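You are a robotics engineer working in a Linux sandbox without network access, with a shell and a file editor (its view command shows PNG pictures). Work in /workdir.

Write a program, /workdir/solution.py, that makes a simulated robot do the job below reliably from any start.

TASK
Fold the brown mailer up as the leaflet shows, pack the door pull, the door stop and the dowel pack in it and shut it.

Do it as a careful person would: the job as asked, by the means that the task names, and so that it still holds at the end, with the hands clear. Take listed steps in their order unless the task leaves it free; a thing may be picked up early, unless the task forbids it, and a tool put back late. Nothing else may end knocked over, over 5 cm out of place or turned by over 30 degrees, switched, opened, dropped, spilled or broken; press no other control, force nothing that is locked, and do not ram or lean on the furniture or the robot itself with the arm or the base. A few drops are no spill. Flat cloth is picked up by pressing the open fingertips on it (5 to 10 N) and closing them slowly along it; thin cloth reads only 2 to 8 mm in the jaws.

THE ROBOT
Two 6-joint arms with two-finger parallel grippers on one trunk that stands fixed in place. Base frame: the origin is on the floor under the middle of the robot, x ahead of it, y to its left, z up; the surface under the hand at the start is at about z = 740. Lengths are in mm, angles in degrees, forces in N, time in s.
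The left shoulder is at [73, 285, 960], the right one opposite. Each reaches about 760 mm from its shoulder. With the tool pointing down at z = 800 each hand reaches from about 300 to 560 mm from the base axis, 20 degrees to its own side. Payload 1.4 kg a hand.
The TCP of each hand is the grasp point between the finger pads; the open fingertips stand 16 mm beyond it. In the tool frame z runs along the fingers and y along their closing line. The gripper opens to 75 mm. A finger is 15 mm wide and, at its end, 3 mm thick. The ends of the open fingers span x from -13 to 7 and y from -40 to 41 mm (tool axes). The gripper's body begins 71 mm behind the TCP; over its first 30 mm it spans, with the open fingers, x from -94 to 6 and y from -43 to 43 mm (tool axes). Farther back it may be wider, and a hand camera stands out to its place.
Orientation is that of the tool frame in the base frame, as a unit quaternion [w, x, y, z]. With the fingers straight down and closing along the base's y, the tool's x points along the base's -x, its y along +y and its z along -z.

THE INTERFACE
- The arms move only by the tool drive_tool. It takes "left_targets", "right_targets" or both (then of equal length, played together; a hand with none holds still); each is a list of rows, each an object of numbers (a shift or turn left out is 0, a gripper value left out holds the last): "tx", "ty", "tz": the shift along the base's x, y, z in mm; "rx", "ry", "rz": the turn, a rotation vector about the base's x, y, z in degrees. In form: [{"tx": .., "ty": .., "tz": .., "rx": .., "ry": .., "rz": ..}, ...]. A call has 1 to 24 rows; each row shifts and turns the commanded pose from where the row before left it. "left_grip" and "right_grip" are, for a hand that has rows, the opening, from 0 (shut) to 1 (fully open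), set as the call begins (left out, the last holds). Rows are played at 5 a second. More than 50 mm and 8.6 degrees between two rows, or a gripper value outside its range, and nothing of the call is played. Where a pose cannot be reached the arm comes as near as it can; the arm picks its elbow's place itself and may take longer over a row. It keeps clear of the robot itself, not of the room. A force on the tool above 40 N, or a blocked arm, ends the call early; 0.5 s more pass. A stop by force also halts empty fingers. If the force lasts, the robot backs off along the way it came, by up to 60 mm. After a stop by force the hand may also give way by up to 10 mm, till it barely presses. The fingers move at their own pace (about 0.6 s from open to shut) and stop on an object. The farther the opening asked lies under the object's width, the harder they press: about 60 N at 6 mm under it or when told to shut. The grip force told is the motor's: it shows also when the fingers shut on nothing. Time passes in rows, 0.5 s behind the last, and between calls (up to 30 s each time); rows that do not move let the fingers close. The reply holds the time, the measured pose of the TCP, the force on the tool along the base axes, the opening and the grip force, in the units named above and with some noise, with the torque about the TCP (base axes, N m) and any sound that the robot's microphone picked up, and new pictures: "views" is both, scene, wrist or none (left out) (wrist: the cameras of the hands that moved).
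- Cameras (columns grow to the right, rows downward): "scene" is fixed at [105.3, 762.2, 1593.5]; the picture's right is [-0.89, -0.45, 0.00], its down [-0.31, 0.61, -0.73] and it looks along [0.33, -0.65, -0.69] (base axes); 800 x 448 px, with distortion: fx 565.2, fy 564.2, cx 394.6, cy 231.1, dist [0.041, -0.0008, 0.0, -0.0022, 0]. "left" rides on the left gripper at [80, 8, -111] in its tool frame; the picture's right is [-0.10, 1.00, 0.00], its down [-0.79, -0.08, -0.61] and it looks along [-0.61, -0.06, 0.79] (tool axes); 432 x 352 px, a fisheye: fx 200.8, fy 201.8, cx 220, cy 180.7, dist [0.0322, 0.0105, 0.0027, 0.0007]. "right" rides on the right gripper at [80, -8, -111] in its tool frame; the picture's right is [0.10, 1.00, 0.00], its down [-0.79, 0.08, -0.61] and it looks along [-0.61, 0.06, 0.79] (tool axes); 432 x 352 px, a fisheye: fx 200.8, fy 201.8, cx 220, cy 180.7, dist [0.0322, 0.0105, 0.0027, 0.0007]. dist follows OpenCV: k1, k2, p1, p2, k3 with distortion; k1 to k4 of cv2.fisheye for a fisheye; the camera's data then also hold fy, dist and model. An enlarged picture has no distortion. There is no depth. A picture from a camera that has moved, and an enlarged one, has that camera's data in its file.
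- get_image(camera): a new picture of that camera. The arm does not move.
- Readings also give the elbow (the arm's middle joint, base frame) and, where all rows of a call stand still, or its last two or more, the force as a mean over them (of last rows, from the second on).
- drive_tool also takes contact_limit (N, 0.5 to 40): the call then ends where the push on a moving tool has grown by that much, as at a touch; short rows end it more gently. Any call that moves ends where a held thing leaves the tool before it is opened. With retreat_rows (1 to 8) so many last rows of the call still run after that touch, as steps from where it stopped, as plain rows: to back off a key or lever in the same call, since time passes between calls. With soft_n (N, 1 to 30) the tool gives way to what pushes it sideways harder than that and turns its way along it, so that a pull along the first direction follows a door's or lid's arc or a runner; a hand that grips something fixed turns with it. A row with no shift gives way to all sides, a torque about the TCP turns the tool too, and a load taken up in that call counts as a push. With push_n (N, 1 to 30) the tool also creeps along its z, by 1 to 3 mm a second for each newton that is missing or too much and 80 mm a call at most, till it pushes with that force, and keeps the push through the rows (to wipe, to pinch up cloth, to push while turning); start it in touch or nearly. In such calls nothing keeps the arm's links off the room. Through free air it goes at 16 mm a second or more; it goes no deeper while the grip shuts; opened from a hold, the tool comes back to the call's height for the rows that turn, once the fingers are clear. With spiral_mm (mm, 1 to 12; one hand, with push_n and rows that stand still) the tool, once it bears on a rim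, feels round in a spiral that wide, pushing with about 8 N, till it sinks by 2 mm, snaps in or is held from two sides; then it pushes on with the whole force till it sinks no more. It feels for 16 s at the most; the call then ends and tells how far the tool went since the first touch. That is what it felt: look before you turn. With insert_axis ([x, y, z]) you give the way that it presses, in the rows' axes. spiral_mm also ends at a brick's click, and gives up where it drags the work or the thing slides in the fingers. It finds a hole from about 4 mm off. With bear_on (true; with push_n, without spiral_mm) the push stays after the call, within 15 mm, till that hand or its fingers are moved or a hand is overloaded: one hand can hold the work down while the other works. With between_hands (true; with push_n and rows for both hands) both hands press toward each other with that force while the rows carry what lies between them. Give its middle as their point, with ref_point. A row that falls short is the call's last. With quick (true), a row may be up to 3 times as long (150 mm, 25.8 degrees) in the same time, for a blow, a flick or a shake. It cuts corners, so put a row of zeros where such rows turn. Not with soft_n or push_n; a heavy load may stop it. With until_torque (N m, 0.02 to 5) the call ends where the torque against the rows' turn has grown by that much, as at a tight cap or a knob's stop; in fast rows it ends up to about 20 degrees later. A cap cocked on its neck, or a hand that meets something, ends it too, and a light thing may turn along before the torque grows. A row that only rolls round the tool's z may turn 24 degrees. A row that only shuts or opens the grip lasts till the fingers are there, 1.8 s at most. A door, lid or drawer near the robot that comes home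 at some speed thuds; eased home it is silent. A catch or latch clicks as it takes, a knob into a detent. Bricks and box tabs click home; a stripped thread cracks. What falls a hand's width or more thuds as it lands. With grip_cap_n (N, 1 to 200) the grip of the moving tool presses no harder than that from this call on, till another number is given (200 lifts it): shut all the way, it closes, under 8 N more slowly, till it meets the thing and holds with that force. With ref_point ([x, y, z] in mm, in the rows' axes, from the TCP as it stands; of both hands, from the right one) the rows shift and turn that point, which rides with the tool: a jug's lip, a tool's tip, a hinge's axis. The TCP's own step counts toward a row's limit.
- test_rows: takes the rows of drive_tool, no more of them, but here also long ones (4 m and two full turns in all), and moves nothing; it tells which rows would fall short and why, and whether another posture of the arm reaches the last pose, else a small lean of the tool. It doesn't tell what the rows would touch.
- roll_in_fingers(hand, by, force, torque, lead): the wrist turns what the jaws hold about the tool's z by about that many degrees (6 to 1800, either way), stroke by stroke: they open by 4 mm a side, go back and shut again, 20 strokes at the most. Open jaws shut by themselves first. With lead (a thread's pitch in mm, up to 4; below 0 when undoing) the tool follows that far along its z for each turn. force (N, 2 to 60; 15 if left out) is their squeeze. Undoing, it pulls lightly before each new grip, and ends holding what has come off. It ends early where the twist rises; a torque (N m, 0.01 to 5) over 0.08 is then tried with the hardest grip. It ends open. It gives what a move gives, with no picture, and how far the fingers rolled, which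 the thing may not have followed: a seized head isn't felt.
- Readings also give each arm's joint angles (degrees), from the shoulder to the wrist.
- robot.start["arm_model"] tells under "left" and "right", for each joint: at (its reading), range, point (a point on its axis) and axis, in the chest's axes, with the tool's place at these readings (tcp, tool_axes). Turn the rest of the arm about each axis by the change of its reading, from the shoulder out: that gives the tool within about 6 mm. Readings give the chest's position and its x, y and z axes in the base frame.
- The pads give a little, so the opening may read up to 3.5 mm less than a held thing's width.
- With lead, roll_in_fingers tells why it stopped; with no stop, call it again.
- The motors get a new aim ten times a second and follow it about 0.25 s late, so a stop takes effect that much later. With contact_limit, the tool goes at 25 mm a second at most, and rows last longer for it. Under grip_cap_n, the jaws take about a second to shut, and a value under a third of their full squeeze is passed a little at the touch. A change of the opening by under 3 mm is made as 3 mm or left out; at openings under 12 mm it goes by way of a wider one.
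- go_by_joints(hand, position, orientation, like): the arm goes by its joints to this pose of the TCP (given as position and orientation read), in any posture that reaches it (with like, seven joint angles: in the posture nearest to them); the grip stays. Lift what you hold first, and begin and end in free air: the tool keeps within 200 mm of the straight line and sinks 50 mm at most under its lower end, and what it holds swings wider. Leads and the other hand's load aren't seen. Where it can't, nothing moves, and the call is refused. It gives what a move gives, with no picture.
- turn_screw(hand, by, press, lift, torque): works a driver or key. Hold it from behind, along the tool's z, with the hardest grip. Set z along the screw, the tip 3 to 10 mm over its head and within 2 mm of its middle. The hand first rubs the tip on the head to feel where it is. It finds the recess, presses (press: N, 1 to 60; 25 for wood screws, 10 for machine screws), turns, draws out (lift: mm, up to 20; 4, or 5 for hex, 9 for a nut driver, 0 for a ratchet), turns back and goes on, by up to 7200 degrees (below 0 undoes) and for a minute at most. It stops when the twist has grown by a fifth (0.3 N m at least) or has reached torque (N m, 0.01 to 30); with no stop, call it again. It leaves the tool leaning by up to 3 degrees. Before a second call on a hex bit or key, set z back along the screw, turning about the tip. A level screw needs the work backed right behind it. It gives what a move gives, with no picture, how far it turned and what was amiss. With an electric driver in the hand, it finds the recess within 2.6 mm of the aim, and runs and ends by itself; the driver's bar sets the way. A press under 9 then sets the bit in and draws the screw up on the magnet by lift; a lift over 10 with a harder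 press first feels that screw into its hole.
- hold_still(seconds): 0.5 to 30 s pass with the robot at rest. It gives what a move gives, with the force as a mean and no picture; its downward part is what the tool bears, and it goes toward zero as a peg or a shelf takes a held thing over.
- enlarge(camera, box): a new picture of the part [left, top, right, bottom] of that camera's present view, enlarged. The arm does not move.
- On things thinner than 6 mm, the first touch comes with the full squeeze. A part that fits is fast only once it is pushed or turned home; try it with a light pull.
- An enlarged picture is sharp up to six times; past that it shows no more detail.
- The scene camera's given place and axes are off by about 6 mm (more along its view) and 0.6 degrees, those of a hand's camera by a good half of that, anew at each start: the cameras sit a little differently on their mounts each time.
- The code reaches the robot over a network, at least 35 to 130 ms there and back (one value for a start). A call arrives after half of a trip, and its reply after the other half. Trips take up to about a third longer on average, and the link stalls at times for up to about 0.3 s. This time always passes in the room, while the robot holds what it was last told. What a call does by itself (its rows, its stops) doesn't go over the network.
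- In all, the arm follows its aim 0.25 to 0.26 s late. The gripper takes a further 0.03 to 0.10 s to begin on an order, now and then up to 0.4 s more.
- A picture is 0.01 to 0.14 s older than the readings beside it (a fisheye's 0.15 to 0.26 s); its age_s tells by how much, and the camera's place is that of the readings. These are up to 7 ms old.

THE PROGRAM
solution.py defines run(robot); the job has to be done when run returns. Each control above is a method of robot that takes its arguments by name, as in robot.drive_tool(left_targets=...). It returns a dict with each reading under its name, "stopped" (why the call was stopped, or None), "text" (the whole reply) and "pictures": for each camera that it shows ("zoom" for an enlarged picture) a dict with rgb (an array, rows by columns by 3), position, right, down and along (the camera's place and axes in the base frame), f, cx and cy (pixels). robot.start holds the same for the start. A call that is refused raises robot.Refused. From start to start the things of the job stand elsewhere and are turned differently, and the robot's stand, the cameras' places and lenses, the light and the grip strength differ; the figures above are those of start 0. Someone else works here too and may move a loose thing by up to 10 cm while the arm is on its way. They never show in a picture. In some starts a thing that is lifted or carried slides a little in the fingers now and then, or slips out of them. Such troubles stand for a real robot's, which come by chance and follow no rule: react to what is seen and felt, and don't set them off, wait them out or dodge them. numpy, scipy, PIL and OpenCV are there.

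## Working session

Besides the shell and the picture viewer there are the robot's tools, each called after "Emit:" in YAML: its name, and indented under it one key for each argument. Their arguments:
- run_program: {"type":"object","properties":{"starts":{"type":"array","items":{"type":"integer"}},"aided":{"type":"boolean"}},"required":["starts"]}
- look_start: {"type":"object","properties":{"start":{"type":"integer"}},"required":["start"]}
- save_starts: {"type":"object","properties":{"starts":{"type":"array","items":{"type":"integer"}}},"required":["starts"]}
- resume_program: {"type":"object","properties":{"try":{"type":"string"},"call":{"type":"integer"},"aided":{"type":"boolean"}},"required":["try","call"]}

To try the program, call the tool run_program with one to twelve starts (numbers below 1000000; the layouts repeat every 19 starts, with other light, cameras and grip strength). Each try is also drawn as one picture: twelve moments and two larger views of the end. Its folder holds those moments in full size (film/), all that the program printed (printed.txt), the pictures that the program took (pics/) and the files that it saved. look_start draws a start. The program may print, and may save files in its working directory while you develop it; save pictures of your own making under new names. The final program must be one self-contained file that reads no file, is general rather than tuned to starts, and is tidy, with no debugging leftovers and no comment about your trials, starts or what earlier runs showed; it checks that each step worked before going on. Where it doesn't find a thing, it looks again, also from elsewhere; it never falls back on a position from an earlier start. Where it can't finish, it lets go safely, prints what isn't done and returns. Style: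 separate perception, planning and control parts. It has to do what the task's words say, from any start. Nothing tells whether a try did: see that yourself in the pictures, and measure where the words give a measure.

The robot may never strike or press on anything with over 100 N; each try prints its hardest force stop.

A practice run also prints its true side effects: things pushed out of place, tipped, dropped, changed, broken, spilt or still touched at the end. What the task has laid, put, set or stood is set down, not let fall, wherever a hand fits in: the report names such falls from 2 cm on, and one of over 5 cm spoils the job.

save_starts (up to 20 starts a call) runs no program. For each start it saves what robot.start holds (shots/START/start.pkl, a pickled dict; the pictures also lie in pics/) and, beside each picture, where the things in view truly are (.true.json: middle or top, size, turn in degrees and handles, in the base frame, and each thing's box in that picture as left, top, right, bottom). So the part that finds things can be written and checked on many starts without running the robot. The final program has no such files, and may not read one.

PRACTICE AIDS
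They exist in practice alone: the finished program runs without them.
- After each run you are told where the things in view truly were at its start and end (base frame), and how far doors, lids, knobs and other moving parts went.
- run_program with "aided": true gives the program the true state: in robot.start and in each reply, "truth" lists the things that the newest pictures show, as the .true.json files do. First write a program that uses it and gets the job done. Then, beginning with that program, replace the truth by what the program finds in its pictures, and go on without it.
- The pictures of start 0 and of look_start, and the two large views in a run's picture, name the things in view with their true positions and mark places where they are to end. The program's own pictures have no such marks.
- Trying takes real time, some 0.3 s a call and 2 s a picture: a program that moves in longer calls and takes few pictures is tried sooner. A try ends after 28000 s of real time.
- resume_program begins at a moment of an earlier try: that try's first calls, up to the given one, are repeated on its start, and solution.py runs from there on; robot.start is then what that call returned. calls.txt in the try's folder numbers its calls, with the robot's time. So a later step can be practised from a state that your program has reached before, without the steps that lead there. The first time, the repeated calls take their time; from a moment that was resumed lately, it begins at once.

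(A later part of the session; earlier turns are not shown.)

```bash
cd /workdir; cat core.py motion.py
```

```text
import copy

import cv2
import numpy as np
from scipy.ndimage import gaussian_filter, map_coordinates
from scipy.optimize import least_squares
from scipy.spatial import cKDTree
from scipy.spatial.transform import Rotation, Slerp

TABLE = 740.0
UP = np.array([0.0, 0.0, 1.0])


def unit(v):
    v = np.asarray(v, float)
    return v / np.linalg.norm(v)


def cos(a):
    return np.cos(np.radians(a))


def sin(a):
    return np.sin(np.radians(a))


def heading(v):
    return np.degrees(np.arctan2(v[1], v[0]))


def wrap(a, period=360):
    return (a + period / 2) % period - period / 2


def turn(axis, angle):
    """Rotation matrix for an angle about a unit axis."""
    x, y, z = axis
    c, s = cos(angle), sin(angle)
    k = 1 - c
    return np.array([[c + x * x * k, x * y * k - z * s, x * z * k + y * s],
                     [y * x * k + z * s, c + y * y * k, y * z * k - x * s],
                     [z * x * k - y * s, z * y * k + x * s, c + z * z * k]])


def from_rotvec(v):
    return Rotation.from_rotvec(np.radians(v)).as_matrix()


def to_rotvec(rot):
    return np.degrees(Rotation.from_matrix(rot).as_rotvec())


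def from_quat(q):
    return Rotation.from_quat([q[1], q[2], q[3], q[0]]).as_matrix()


def axes(fingers, camera):
    """Tool orientation from the way the fingers point and the side on which the camera sits."""
    z = unit(fingers)
    x = unit(np.asarray(camera, float) - z * (np.asarray(camera, float) @ z))
    return np.column_stack([x, np.cross(z, x), z])


def slope(azimuth, dip):
    """Direction toward an azimuth and down by an angle."""
    return np.array([cos(azimuth) * cos(dip), sin(azimuth) * cos(dip), -sin(dip)])


def leaning(azimuth, tilt=0, roll=0):
    """Tool orientation with the fingers tilted from straight down toward an azimuth."""
    return turn(UP, azimuth) @ turn((0, 1, 0), -tilt) @ np.diag([-1.0, 1, -1]) @ turn(UP, roll)


class Chain:
    """Kinematics of one arm."""
    JOINTS = [0, 1, 3, 4, 5, 6]
    STRETCHED = np.array([[180], [180], [158], [180], [180], [180]])

    def __init__(self, model, chest=(0, 0, 960.0)):
        self.at = np.array(model['at'])[self.JOINTS]
        self.range = np.minimum(np.array(model['range'])[self.JOINTS], self.STRETCHED)
        self.points = np.array(model['point'])[self.JOINTS] + chest
        self.axes = np.array([unit(model['axis'][j]) for j in self.JOINTS])
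        self.tcp = np.array(model['tcp']) + chest
        self.rot = Rotation.from_matrix(np.array(model['tool_axes']).T).as_matrix()

    def corrected(self, errors):
        """This chain with offsets in its six joints and a tilt of its mount."""
        chain, tilt, foot = copy.copy(self), from_rotvec(errors[6:9]), self.points[0]
        chain.at = self.at - errors[:6]
        chain.points, chain.tcp = foot + (self.points - foot) @ tilt.T, foot + tilt @ (self.tcp - foot)
        chain.axes, chain.rot = self.axes @ tilt.T, tilt @ self.rot
        return chain

    def links(self, q):
        """TCP, tool axes, and a point and the direction of each joint axis."""
        rot, shift, points, directions = np.eye(3), np.zeros(3), [], []
        for point, axis, angle in zip(self.points, self.axes, q - self.at):
            points.append(rot @ point + shift)
            directions.append(rot @ axis)
            step = turn(axis, angle)
            shift = shift + rot @ (point - step @ point)
            rot = rot @ step
        return rot @ self.tcp + shift, rot @ self.rot, np.array(points), np.array(directions)

    def pose(self, q):
        return self.links(q)[:2]

    def solve(self, tcp, rot, q, steps=60):
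        """Joint angles for a pose, sought from q, and by how much they miss it."""
        low, high = self.range.T
        best, damping = None, 100.0
        for _ in range(steps):
            p, r, points, directions = self.links(q)
            error = np.r_[tcp - p, 200 * np.radians(to_rotvec(rot @ r.T))]
            miss = np.linalg.norm(error)
            if best is None or miss < best[1]:
                best = q, miss, error, np.c_[np.cross(directions, p - points), 200 * directions].T
                damping = max(100.0, damping / 3)
            else:
                damping *= 6
            q, miss, error, jac = best
            if miss < 0.05 or damping > 1e7:
                break
            push = jac.T @ error
            jac = jac * ~(((q <= low) & (push < 0)) | ((q >= high) & (push > 0)))
            step = np.degrees(jac.T @ np.linalg.solve(jac @ jac.T + damping * np.eye(6), error))
            q = np.clip(q + step * 25 / max(25, np.abs(step).max()), low, high)
        return best[:2]


def mailer_panels():
    """Outline, hinge and parent of each panel, in the plane of the flat blank: u across, v toward the lid."""
    panels = {}

    def add(name, parent, pivot, axis, outline):
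        panels[name] = dict(parent=parent, pivot=np.array([*pivot, 0.0]), axis=np.array([*axis, 0.0]),
                            outline=np.array(outline, float))

    def both(half):
        return half + [(-u, v) for u, v in half[::-1]]

    add('base', None, (0, 0), (1, 0), both([(108.3, -64), (108.3, 64)]))
    add('front', 'base', (0, -64), (-1, 0),
        both([(0.1, -126), (6, -127.5), (10, -132), (11, -136.5), (105.3, -136.5), (105.3, -64)]))
    add('back', 'base', (0, 64), (1, 0), both([(105.3, 64), (105.3, 137)]))
    add('lid', 'back', (0, 137), (1, 0), both([(97.3, 137), (97.3, 261.4)]))
    add('tuck', 'lid', (0, 261.4), (1, 0),
        both([(93, 261.4), (93, 306), (91.3, 314.4), (86.6, 321.6), (79.4, 326.3), (71, 328)]))
    flaps = [
        ('front ear', 'front', 105, [(105, -135), (140, -132.5), (165, -119.3), (165, -71), (161, -67.3), (105, -67.3)]),
        ('back ear', 'back', 105, [(105, 67.3), (161, 67.3), (165, 71), (165, 119.3), (140, 132.5), (105, 135)]),
        ('outer', 'base', 108.3, [(108.3, -65.2), (181.3, -65.2), (181.3, 65.2), (108.3, 65.2)]),
        ('top', 'outer', 181.3, [(181.3, -61.3), (188.1, -61.2), (188.1, 61.2), (181.3, 61.3)]),
        ('inner', 'top', 188.1, [(188.1, -61.2), (259.7, -58.2), (259.7, 58.2), (188.1, 61.2)]),
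        ('wing', 'lid', 97.1, [(97.1, 139), (107, 140), (118, 144), (129, 151), (141, 162), (152, 175.5),
                               (162, 191), (162, 231), (97.1, 254)])]
    for side, s in (('right', 1), ('left', -1)):
        for name, parent, u, outline in flaps:
            parent = parent if parent in panels else f'{side} {parent}'
            add(f'{side} {name}', parent, (s * u, 0), (0, -s), [(s * a, b) for a, b in outline][::s])
    return panels


PANELS = mailer_panels()
CARD = 3.0


def inside(outline, points):
    """Which points lie in a polygon."""
    x, y = points[..., 0, None], points[..., 1, None]
    a, b = outline, np.roll(outline, -1, 0)
    slope = (b[:, 0] - a[:, 0]) / (b[:, 1] - a[:, 1] + 1e-12)
    return (((a[:, 1] > y) != (b[:, 1] > y)) & (x < a[:, 0] + slope * (y - a[:, 1]))).sum(-1) % 2 == 1


def fill(outline, step):
    """Points that cover a polygon and its rim."""
    low, high = outline.min(0), outline.max(0)
    grid = np.stack(np.meshgrid(*[np.arange(a + step / 2, b, step) for a, b in zip(low, high)]), -1).reshape(-1, 2)
    rim = [np.linspace(a, b, 1 + int(np.linalg.norm(b - a) / step), endpoint=False)
           for a, b in zip(outline, np.roll(outline, -1, 0))]
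    points = np.vstack([grid[inside(outline, grid)], *rim])
    return np.c_[points, np.zeros(len(points))]


SURFACES = {name: fill(panel['outline'], 9) for name, panel in PANELS.items()}


class Mailer:
    """Where the mailer lies and how far each crease is folded."""

    def __init__(self, x, y, yaw, folds=None):
        self.x, self.y, self.yaw = x, y, yaw
        self.folds = dict(folds or {})
        self.rot = turn(UP, yaw)
        self.origin = np.array([x, y, TABLE])

    def point(self, local):
        return self.origin + np.asarray(local, float) @ self.rot.T

    def local(self, point):
        return (np.asarray(point, float) - self.origin) @ self.rot

    def folded(self, folds):
        return Mailer(self.x, self.y, self.yaw, {**self.folds, **folds})

    def frames(self):
        """Rotation and shift that take each panel's mid-plane from the flat blank into the room."""
        frames = {'base': (self.rot, self.origin + UP * CARD / 2)}
        for name, panel in PANELS.items():
            if panel['parent']:
                rot, shift = frames[panel['parent']]
                fold = turn(panel['axis'], self.folds.get(name, 0))
                frames[name] = rot @ fold, shift + rot @ (panel['pivot'] - fold @ panel['pivot'])
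        return frames

    def on(self, name, u, v, off=0.0):
        """Place of a point of the flat blank that rides with a panel, off its outer face, and the panel's axes."""
        rot, shift = self.frames()[name]
        return rot @ [u, v, -off] + shift, rot

    def cloud(self):
        return np.vstack([SURFACES[name] @ rot.T + shift for name, (rot, shift) in self.frames().items()])
from core import *

FINGERTIP = 16.0
JAW = 75.0
NO_FORCE = np.zeros(3)
SHELF = 162, 852
ESCAPES = (0, 0), (60, 0), (130, 0), (210, 0), (20, 70), (90, 90)


class Setback(Exception):
    """A step did not go as planned."""


def hand_spheres(gap):
    """Centres, in the tool frame, and radii of spheres that cover the gripper and its camera."""
    spheres = [(x, s * (gap / 2 + r / 2), FINGERTIP - h, r) for s in (1, -1)
               for h, back, r in ((4, -4, 4), (12, -10, 4), (22, -17, 5), (36, -30, 8), (52, -48, 11), (64, -70, 12))
               for x in np.linspace(back, 6.5 - r, 1 + int((6.5 - back) / (1.6 * r)))]
    wide = max(41, gap / 2 + 22) - 12
    spheres += [(x, y, -70, 14) for x in np.linspace(-82, -6, 5) for y in np.linspace(-wide, wide, 5)]
    spheres += [(-44, 0, z, 38) for z in (-100, -130, -160)] + [(x, 0, -128, 12) for x in (10, 30, 50)]
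    return np.array(spheres + [(88, 0, -120, 26)])


class Arm:
    """Turns wanted fingertip poses and forces into joint aims that allow for soft joints, friction and play."""
    STIFFNESS = np.array([80, 80, 80, 10, 10, 10.0])
    FRICTION = np.array([0.35, 1.25, 0.88, 0.7, 0.82, 0.52])
    PLAY = np.array([0.19, 0.06, 0.05, 0.08, 0.1, 0.0])

    def __init__(self, name, start):
        self.name = name
        self.side = 1 if name == 'left' else -1
        self.stated = self.chain = Chain(start['arm_model'][name])
        self.bias = np.array([0, 0, -0.25, 0, 0, 0])
        self.point = np.array([0, 0, FINGERTIP])
        self.grip = None
        self.read(start)
        self.restart()

    def read(self, reply):
        rough = np.array(reply[self.name + '_joint angles'])[Chain.JOINTS]
        self.reading = self.stated.solve(np.array(reply[self.name + '_position']),
                                         from_quat(reply[self.name + '_orientation']), rough, steps=4)[0]
        self.gap = reply[self.name + '_finger_gap']
        self.load = np.array(reply[self.name + '_wrist_force'])

    def restart(self):
        """Plan on from where the arm stands."""
        self.aim = self.wanted = self.farthest = self.reading
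        self.sense = np.zeros(6)
        self.force = NO_FORCE
        self.queue = []

    @property
    def q(self):
        """The joint angles, which trail their motors by the play."""
        return self.reading - self.PLAY * self.sense

    def pose(self, q=None):
        """Place of the working point, and the tool axes."""
        tcp, rot = self.chain.pose(self.q if q is None else q)
        return tcp + rot @ self.point, rot

    def planned(self):
        return self.pose(self.wanted)

    def solve(self, place, rot, q):
        return self.chain.solve(place - rot @ self.point, rot, q)

    def posture(self, place, rot):
        """Joint readings for a pose, wherever the arm stands now, and by how much they miss it."""
        azimuth = heading(place - self.chain.points[0])
        best = None
        for roll in (0, -80, 80):
            found = self.solve(place, rot, np.array([azimuth, 50, 60, 40, 90, roll]))
            best = found if best is None or found[1] < best[1] else best
            if best[1] < 0.1:
                break
        return best

    def step(self, q, force):
        moved = q - self.farthest
        self.sense = np.where((moved * self.sense <= 0) & (np.abs(moved) > 0.15), np.sign(moved), self.sense)
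        self.farthest = np.where(moved * self.sense > 0, q, self.farthest)
        tcp, rot, points, directions = self.chain.links(q)
        torque = np.cross(directions, tcp + rot @ self.point - points) @ force / 1000
        aim = q + self.bias + (self.FRICTION + self.PLAY) * self.sense + np.degrees(torque / self.STIFFNESS)
        self.queue.append(np.clip(aim, self.chain.range[:, 0] + 0.3, self.chain.range[:, 1] - 0.3))
        self.wanted, self.force = q, force

    def line(self, place=None, rot=None, force=None, speed=120, spin=35, rows=1):
        """Queue a straight move of the working point, ending with this force on what it touches."""
        p0, r0 = self.planned()
        f0 = self.force
        shift = np.zeros(3) if place is None else place - p0
        swing = np.zeros(3) if rot is None else to_rotvec(rot @ r0.T)
        force = f0 if force is None else np.asarray(force, float)
        rows = int(max(rows, np.ceil(5 * max(np.linalg.norm(shift) / speed, np.linalg.norm(swing) / spin) - 0.02)))
        for f in np.arange(1, rows + 1) / rows:
            q, miss = self.solve(p0 + f * shift, from_rotvec(f * swing) @ r0, self.wanted)
            if miss > 2: say('   IK miss', self.name, round(miss, 1), p0 + f * shift, q)
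            if miss > 15:
                raise Setback(f'the {self.name} arm cannot reach there')
            self.step(q, f0 + f * (force - f0))

    def spheres(self, q):
        """Centres and radii of spheres that cover the arm from the elbow on."""
        tcp, rot, points, directions = self.chain.links(q)
        hand = hand_spheres(self.gap if self.grip is None else max(self.gap, self.grip * JAW))
        links = np.r_[np.linspace(points[2], points[3], 9), [points[4], points[4] - 42 * directions[4]]]
        return np.r_[tcp + hand[:, :3] @ rot.T, links], np.r_[hand[:, 3], np.full(len(links), 38)]

    def route(self, stations):
        """Postures, a row apart, of an eased move by the joints through some postures."""
        stations = np.array([self.wanted, *stations])
        poses = [self.pose(q) for q in stations]
        rows = [0.01 + max(np.abs(qb - qa).max() / 6, np.linalg.norm(b[0] - a[0]) / 32,
                           np.linalg.norm(to_rotvec(b[1] @ a[1].T)) / 6)
                for qa, qb, a, b in zip(stations, stations[1:], poses, poses[1:])]
        marks, count = np.r_[0, np.cumsum(rows)], 3 + int(sum(rows))
        at = marks[-1] * (1 - cos(180 * np.arange(1, count + 1) / count)) / 2
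        return np.stack([np.interp(at, marks, joint) for joint in stations.T], 1)

    def correct(self):
        """Queue a nudge that takes out what is left of the error at the end of a free move."""
        error = self.wanted - self.q
        sense = np.where(np.abs(error) > 0.1, np.sign(error), self.sense)
        nudge = np.where(np.abs(error) > 0.1, error + 0.8 * (self.FRICTION + self.PLAY) * (sense - self.sense), 0)
        self.queue.append(self.aim + nudge)
        self.sense, self.farthest = sense, self.wanted

    def use(self, finger=None, gap=None):
        """Work with the middle of the fingertips, or with the one fingertip that lies toward a direction."""
        across = 0 if finger is None else np.sign(self.planned()[1][:, 1] @ finger) * (self.gap if gap is None else gap) / 2
        self.point = np.array([0, across, FINGERTIP])

    def open(self, gap):
        self.grip = float(np.clip(gap / JAW, 0, 1))


def rest_pose(arm):
    """Where an arm waits: high, on its own side and out of the other's way."""
    return np.array([250, 470 * arm.side, 960.0]), leaning(35 * arm.side)


class Rig:
    """Plays the queued moves of both arms."""

    def __init__(self, robot):
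        self.robot = robot
        self.left, self.right = Arm('left', robot.start), Arm('right', robot.start)
        self.arms = self.left, self.right

    def note(self, reply):
        for arm in self.arms:
            arm.read(reply)
        return reply

    def go(self, still=0, **options):
        arms = [arm for arm in self.arms if arm.queue or arm.grip is not None]
        count = max(1, max(len(arm.queue) for arm in arms)) + still
        rows = {arm: [] for arm in arms}
        for i in range(count):
            steps = {}
            for arm in arms:
                p0, r0 = arm.stated.pose(arm.aim)
                arm.aim = arm.queue[i] if i < len(arm.queue) else arm.aim
                p1, r1 = arm.stated.pose(arm.aim)
                steps[arm] = np.r_[p1 - p0, to_rotvec(r1 @ r0.T)]
            parts = 1 + int(max(max(np.linalg.norm(s[:3]) / 49, np.linalg.norm(s[3:]) / 8.5) for s in steps.values()))
            for arm in arms:
                rows[arm] += [dict(zip(('tx', 'ty', 'tz', 'rx', 'ry', 'rz'), (steps[arm] / parts).tolist()))] * parts
        options.update({arm.name + '_grip': arm.grip for arm in arms if arm.grip is not None})
        for arm in arms:
            arm.queue, arm.grip = [], None
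        for i in range(0, len(rows[arms[0]]), 24):
            reply = self.note(self.robot.drive_tool(**{a.name + '_targets': rows[a][i:i + 24] for a in arms}, **options))
            if reply['stopped'] or 'short' in reply['text']:
                say('   STOP', reply['stopped'], [l for l in reply['text'].split(chr(10)) if 'short' in l or 'stop' in l])
                raise Setback('a move was cut short')
        return reply

    def obstacles(self):
        return np.zeros((1, 3))

    def travel(self, arm, place, rot):
        """Queue a move through free air, by the first of some ways that keeps clear of everything."""
        goal, miss = arm.posture(place, rot)
        if miss > 15:
            say('   IK miss travel', arm.name, round(miss, 1), place, goal)
            raise Setback(f'the {arm.name} arm cannot reach there')
        other = self.left if arm is self.right else self.right
        things, (centres, radii) = cKDTree(self.obstacles()), other.spheres(other.wanted)

        def room(q):
            points, sizes = arm.spheres(q)
            shelf = np.hypot(np.maximum(points[:, 0] - SHELF[0], 0), np.maximum(points[:, 2] - SHELF[1], 0))
            arms = (np.linalg.norm(points[:, None] - centres, axis=-1) - radii).min(1) - 20
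            return (np.min([things.query(points)[0], points[:, 2] - TABLE, shelf, arms], 0) - sizes).min()

        def raised(q, height, back):
            p, r = arm.pose(q)
            return arm.solve(p + height * UP - back * r[:, 2], r, q)[0]

        ends = room(arm.wanted), room(goal)
        home = arm.posture(*rest_pose(arm))[0]
        ways = [[]] + [[raised(arm.wanted, *a), *via, raised(goal, *b)] for via in ([], [home])
                       for a in ESCAPES for b in ESCAPES]
        best = None
        for way in sorted(ways, key=lambda way: np.abs(np.diff([arm.wanted, *way, goal], axis=0)).max(1).sum()):
            route = arm.route([*way, goal])
            places = np.array([arm.pose(q)[0] for q in route])
            wanted = np.minimum(30, np.minimum(ends[0] + 0.2 * np.linalg.norm(places - arm.planned()[0], axis=1),
                                               ends[1] + 0.2 * np.linalg.norm(places - place, axis=1)))
            lack = max(need - room(q) for need, q in zip(wanted, route))
            best = (lack, route) if best is None or lack < best[0] else best
            if lack < 3:
                break
        if best[0] >= 3 or min(ends) < 3: say('   TRAVEL', arm.name, 'lack', best[0], 'ends', *ends)
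        for q in best[1]:
            arm.step(q, NO_FORCE)

    def settle(self, arm, tolerance=1.5):
        """Play what is queued and bring the arm onto its planned place."""
        self.go(still=2)
        for _ in range(3):
            if np.linalg.norm(arm.pose()[0] - arm.planned()[0]) > tolerance:
                arm.correct()
                self.go(still=2)
```

```bash
cd /workdir; cat steps.py devx.py x4.py x5.py tape.py build.py base.py
```

```text
from base import *
U, V = np.array([1.0, 0, 0]), np.array([0, 1.0, 0])


def hand(azimuth, dip, roll=0):
    return leaning(azimuth, 90 - dip, roll)


def blend(keys, at):
    """Tool axes between keys of (parameter, tool axes)."""
    rotations = Rotation.from_matrix([key[1] for key in keys])
    return Slerp([key[0] for key in keys], rotations)(np.clip(at, keys[0][0], keys[-1][0])).as_matrix()


class Folder(Bench):
    def pinch(self, arm, spot, outward, camera, peak, skew=0, shut=0.86):
        box = self.box

        def tool(a):
            return box.rot @ axes((outward * sin(a) - UP * cos(a)) * cos(skew) - camera * sin(skew), camera)
        place = box.point(spot)
        arm.use()
        arm.open(JAW)
        self.travel(arm, place + box.rot @ outward * JAW / 2 + 70 * UP, tool(-5))
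        self.go()
        arm.use(-box.rot @ outward, JAW)
        arm.line(place + 12 * UP, speed=70)
        self.settle(arm)
        self.show(arm, 'over')
        arm.line(place, speed=20)
        arm.line(force=-22 * UP, rows=4)
        self.go(still=1)
        self.show(arm, 'pressed')
        arm.open(shut * JAW)
        self.go(still=5, grip_cap_n=14)
        self.show(arm, 'closed')
        arm.use(-box.rot @ outward)
        arm.line(place, tool(peak), spin=20)
        self.go(still=1)
        self.show(arm, 'tilted')
        self.look(arm.name)
        arm.open(JAW)
        self.go(still=2)
        arm.line(force=NO_FORCE, rows=3)
        arm.line(place + 30 * UP)
        arm.line(place + 110 * UP, tool(10), spin=45)
        self.go(still=1)

    def hold(self, arm, spot, rot, gap=0, force=18, height=50):
        place = self.box.point(spot)
        arm.use()
        arm.open(gap)
        self.travel(arm, place + height * UP, self.box.rot @ rot)
        arm.line(place + 12 * UP, speed=70)
        arm.line(place, speed=20)
        arm.line(force=-force * UP, rows=4)
        self.go()

    def let_go(self, arm, height=130):
        arm.line(force=NO_FORCE, rows=3)
        arm.line(arm.planned()[0] + height * UP)
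        self.go()

    def sweep(self, arm, name, path, hands, start, end, pressing=True):
        """Queue a push that turns a panel."""
        for angle in np.linspace(start, end, 1 + int(abs(end - start) / (5 if pressing else 8)))[1:]:
            place, rot, force = self.pushing(name, path, hands, angle)
            arm.line(place, rot, force * (1 if pressing else 0.3))

    def pushing(self, name, path, hands, angle):
        """Path rows are (angle, u, v, offset, force, give of the parent panel)."""
        path = np.array(path, float)
        u, v, off, force, give = (np.interp(angle, path[:, 0], column) for column in path.T[1:])
        parent = PANELS[name]['parent']
        place, panel = self.box.folded({name: angle, parent: self.box.folds.get(parent, 0) + give}).on(name, u, v, off)
        return place, self.box.rot @ blend(hands, angle), force * panel[:, 2]
from base import *
np.set_printoptions(precision=1,suppress=True,linewidth=200)
def say(*a):
    with open('dbg.txt','a') as f: print(*[round(float(x),1) if isinstance(x,float) else np.array(x) if isinstance(x,list) and x and isinstance(x[0],float) else x for x in a],file=f)
def pname(n): return n.replace('brown mailer ','').replace(' wall top',' top').replace(' wall','').replace('lid wing','wing').replace('tuck flap','tuck')
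def short(n): return n.replace('left ','L').replace('right ','R').replace('front ear','fe').replace('back ear','be')
class DevMix:
    def note(s,r):
        if 'left_position' in r: Rig.note(s,r)
        for l in r['text'].split('\n'):
            if 'sound' in l or 'click' in l or 'heard' in l: say('   SOUND',l)
        return r
    def n(s): return s.robot.__dict__.get('n',0)
    def show(s,a,tag=''):
        p,R=a.pose();p0,R0=a.planned();say(f'[{s.n()}]',tag,a.name[0],'tip',s.box.local(p),'err',(p-p0)@s.box.rot,to_rotvec(R@R0.T)@s.box.rot,'F',a.load@s.box.rot,'gap',a.gap)
    def tie(s):
        t=[t for t in s.robot.start['truth'] if t['name']=='brown mailer'][0];s.T0=Mailer(*t['centre'][:2],t['yaw']),s.box
    def cal(s,p): return s.T0[1].point(s.T0[0].local(p))
    def truth(s,r,tag='',take=True):
        T=r.get('truth',[]);box=s.box;F={pname(t['name']):t['now'] for t in T if 'now' in t};txt=''
        for t in T:
            if t['name']=='brown mailer':
                p=s.cal(t['centre']);box=Mailer(p[0],p[1],t['yaw']+s.T0[1].yaw-s.T0[0].yaw,box.folds);txt=f"{p[0]:.0f} {p[1]:.0f} z{t['centre'][2]:.0f} yaw {box.yaw:.1f} tilt {t['tilt']}"
        say(f'[{s.n()}]',tag,'TRUTH',txt,' '.join(f"{short(k)}={v:.0f}" for k,v in sorted(F.items()) if abs(v)>.7))
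        if take: s.box=box.folded(F)
    def look(s,c='scene',tag='',box=None,take=True):
        r=s.note(s.robot.get_image(camera=c) if box is None else s.robot.enlarge(camera=c,box=box));s.truth(r,tag,take);return r
class Dev(DevMix,Folder):pass
BACK=[(17,65,272,24,.5,0),(42,65,272,13,1,0),(63,65,189,9,1.2,0),(85,65,150,8,2,0),(110,60,118,7,2.5,0),(142,55,116,4,4,0)]
BACKH=[(a,axes(f,c)) for a,f,c in[(17,(-.9,-.1,-.42),(0,-1,.1)),(45,(-.9,-.25,-.3),(0,-.7,.7)),(70,(-.8,-.45,-.35),(0,-.9,.45)),(110,(-.5,-.5,-.7),(0,-1,-.1)),(160,(-.2,-.1,-1),(0,-1,0))]]
FRONT=[(22,-45,-122,12,0,0),(70,-45,-120,6,2,0),(142,-45,-117,3,4,0)]
FRONTH=[(24,axes(slope(68,44),U)),(70,axes(slope(64,48),U)),(145,axes(slope(55,56),(1,-.6,0)))]
EAR=lambda s:[(-25,149,s*100,6,0,0),(0,149,s*100,6,0,0),(50,149,s*100,6,.8,8),(90,147,s*100,6,1.2,3),(148,147,s*100,3,2,-10)]
FEH=[(0,hand(235,62,3)),(145,hand(204,65,-27))]
BEH=[(0,hand(132,66,-109)),(70,hand(151,65,-16)),(145,hand(123,57,4))]
def part1(robot):
    H=Dev(robot);L,R=H.arms
    H.calibrate();H.tie();H.look('scene',take=False)
    H.pinch(R,np.array([50,-64,3]),-V,U,60);H.look('right')
    H.pinch(R,np.array([118,62.5,3]),V,U,60,shut=.72);H.look("right",take=False)
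    H.box=b=H.box.folded({'back':18,'front':50})
    R.use();R.open(0);p,r,f=H.pushing('back',BACK,BACKH,17);H.travel(R,p+120*UP+b.rot@U*70,r);H.go(grip_cap_n=200)
    H.hold(L,(-8,-32,3),hand(108,45,100),height=130,force=14);H.show(L);H.look('right');b=H.box
    p,r,f=H.pushing('back',BACK,BACKH,17);R.line(p+b.rot@U*70);R.line(p,speed=60)
    for a,c in((17,92),(92,127),(127,142)):H.sweep(R,'back',BACK,BACKH,a,c);H.go(still=1);H.show(R,c);H.look('right',take=False)
    H.sweep(R,'back',[BACK[-2],BACK[-1]],BACKH,142,58,False);R.line(R.planned()[0]+b.rot@[120,40,60],force=NO_FORCE);H.go();H.look('right');H.let_go(L,60)
    p,r,f=H.pushing('front',FRONT,FRONTH,22);H.travel(L,p+H.box.rot@[-15,-35,0],r);H.go()
    H.hold(R,(25,32,3),hand(170,74,0));H.show(R);H.look('right')
    p,r,f=H.pushing('front',FRONT,FRONTH,22);L.line(p,speed=50)
    for a,b in((22,92),(92,127),(127,143)):H.sweep(L,'front',FRONT,FRONTH,a,b);H.go(still=1);H.show(L,b);H.look('left',take=False)
    H.sweep(L,'front',FRONT,FRONTH,143,58,False);L.line(L.planned()[0]+H.box.rot@[-20,-30,70],force=NO_FORCE);H.go();H.look('left');H.let_go(R,80);H.look('right')
    H.travel(R,H.box.point((220,-60,120)),H.box.rot@hand(200,60,0));H.go()
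    H.hold(L,(-45,-15,3),hand(40,62,0));H.look('right')
    for name,s,K in(('right front ear',-1,FEH),('right back ear',1,BEH)):
        p,r,f=H.pushing(name,EAR(s),K,-25);H.travel(R,p,r);H.go()
        for a,b in((-25,50),(50,100),(100,148)):H.sweep(R,name,EAR(s),K,a,b);H.go(still=1);H.show(R,b);H.look('right',take=False)
        H.sweep(R,name,EAR(s),K,148,55,False);R.line(R.planned()[0]+H.box.rot@[50,0,70],force=NO_FORCE);H.go();H.look('right')
    return H
def run(robot):
    H=part1(robot);L,R=H.arms;b=H.box
    P=[(30,80,-118,8,0,0),(142,80,-118,4,2,0)];K=[(30,hand(130,50,0)),(140,hand(130,60,0))]
    p,r,f=H.pushing('front',P,K,35);H.travel(R,p,r);H.go()
    for top in(75,90):
        H.sweep(R,'front',P,K,35,top);H.go(still=2);H.look('right',take=False);H.sweep(R,'front',P,K,top,35,False);H.go(still=1);H.look('right')
    p,r,f=H.pushing('back',BACK,BACKH,27);H.travel(R,p+b.rot@U*70,r);R.line(p);H.go()
    for top in(55,75,100):
        H.sweep(R,'back',BACK,BACKH,27,top);H.go(still=2);H.look('right',take=False);H.sweep(R,'back',BACK,BACKH,top,27,False);H.go(still=1);H.look('right')
import pickle as _pk
class Tape:
    "development only: records replies; replays the first calls of an earlier try before going live"
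    def __init__(s,robot):
        s.r=robot;s.Refused=robot.Refused;s.old=[];s.n=0;s.f=open('tape.pkl','wb');s.start=robot.start
        if RESUME:
            f=open(f'/workdir/runs/{RESUME[0]}/tape.pkl','rb');s.start=_pk.load(f);s.old=[_pk.load(f) for _ in range(RESUME[1])]
        _pk.dump(s.start,s.f)
    def __getattr__(s,name):
        def call(**k):
            if s.n<len(s.old):
                n0,k0,r=s.old[s.n]
                if n0!=name: raise RuntimeError(f'tape differs at {s.n+1}: {n0} vs {name}')
            else:
                try:r=dict(getattr(s.r,name)(**k))
                except s.Refused as e:r=str(e)
            s.n+=1;_pk.dump((name,k,r),s.f);s.f.flush()
            if s.n==len(s.old): open('dbg.txt','w').write(f'--- live after call {s.n}\n')
            if isinstance(r,str):raise s.Refused(r)
            return r
        return call
_run=run
def run(robot): _run(Tape(robot))
import sys,re
out='';res=None
for f in sys.argv[1:]:
    if ':' in f: res=(f.split(':')[0],int(f.split(':')[1]));continue
    t=open(f).read()
    out+=re.sub(r'^from \w+ import \*\n','',t,flags=re.M)+'\n'
open('solution.py','w').write(out+f'RESUME={res}\n'+open('tape.py').read())
from sight import *


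def viewpoints(arm, camera, target, count):
    """Varied hand poses from which the camera faces the target."""
    spread = np.random.default_rng(1)
    poses = []
    for _ in range(600):
        azimuth = heading(target - arm.chain.points[0])
        rot = from_rotvec([*spread.uniform(-32, 32, 2), 0]) @ leaning(azimuth, 8, spread.uniform(-95, 95))
        gaze = rot @ unit([-0.35, 0, 1])
        place = target + [*spread.uniform(-40, 40, 2), 0] - gaze * spread.uniform(240, 380)
        place = place - rot @ (camera.nominal[0] - arm.point)
        if not (290 < place[0] < 490 and -70 < place[1] * arm.side < 300 and place[2] > TABLE + 100):
            continue
        q, miss = arm.posture(place, rot)
        if miss < 0.5 and np.abs(q[:, None] - arm.chain.range).min() > 8:
            poses.append((q[5], place, rot))
        if len(poses) == count:
            break
    return [pose[1:] for pose in sorted(poses, key=lambda pose: pose[0])]


class Bench(Rig):
    """The robot with its cameras, and what it knows of the mailer."""

    def __init__(self, robot):
        super().__init__(robot)
        self.cameras = {arm: HandCamera(arm, robot.start) for arm in self.arms}
        self.box = None

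    def obstacles(self):
        return np.zeros((1, 3)) if self.box is None else self.box.cloud()

    def shoot(self, arm):
        self.reply = self.robot.get_image(camera=arm.name)
        return self.cameras[arm].view(self.reply['pictures'][arm.name])

    def rest(self, *arms):
        for arm in arms:
            arm.use()
            self.travel(arm, *rest_pose(arm))
        self.go()

    def calibrate(self):
        found = []
        for arm in self.arms:
            view = self.cameras[arm].view(self.robot.start['pictures'][arm.name])
            blank = search_blank(view)
            found.append((register(view, blank)[1], blank))
        blank = max(found, key=lambda item: item[0])[1]
        self.rest(*self.arms)
        sightings = []
        for arm in self.arms:
            camera, lags = self.cameras[arm], []
            target = 0.5 * blank.point([0, 50, 0]) + 0.5 * np.array([400, 90 * arm.side, TABLE])
            for pose in viewpoints(arm, camera, target, 10):
                self.travel(arm, *pose)
                self.go(still=2)
                view, fitting = sight_blank(self.shoot(arm), blank)
                lags.append(arm.wanted - arm.q)
                if fitting > 100:
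                    sightings.append((camera, arm.q, view))
            arm.bias = arm.bias + 0.7 * np.mean(lags, 0)
            self.rest(arm)
        self.box, misfit = calibrate(sightings, blank)
        say('calibrated', len(sightings), round(misfit, 2), [self.box.x, self.box.y, self.box.yaw], *[np.r_[a.stated.at - a.chain.at, self.cameras[a].mount] for a in self.arms])

    def find_flat(self, arm):
        view = self.shoot(arm)
        seen, fitting = sight_blank(view, self.box)
        rot = view.rot @ seen.rot.T
        place = view.place + rot @ (self.box.origin - seen.place)
        self.box = Mailer(place[0], place[1], heading(rot @ self.box.rot[:, 0]), self.box.folds)
        say('flat', fitting, place, self.box.yaw)

    def drag(self, arm, handle, goal, closing):
        """Slide the mailer to a goal with both open fingertips pressed on a spot of it."""
        box = self.box
        spin = wrap(goal.yaw - box.yaw)
        start = box.point(handle)
        rot = leaning(closing - spin / 2)
        arm.use()
        arm.open(JAW)
        self.travel(arm, start + 70 * UP, rot)
        self.go()
        arm.line(start + 10 * UP, speed=70)
        arm.line(start, speed=20)
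        arm.line(force=-12 * UP, rows=3)
        self.go()
        self.show(arm)
        count = 1 + int(max(abs(spin) / 4, np.linalg.norm(goal.origin - box.origin) / 12))
        for f in np.arange(1, count + 1) / count:
            place = start + f * (goal.point(handle) - start)
            arm.line(place, turn(UP, f * spin) @ rot, force=-12 * UP + 6.5 * unit(goal.point(handle) - start + 1e-3))
        self.go()
        self.show(arm)
        arm.line(force=NO_FORCE, rows=3)
        arm.line(goal.point(handle) + 150 * UP)
        self.go(still=1)
        self.box = goal
```

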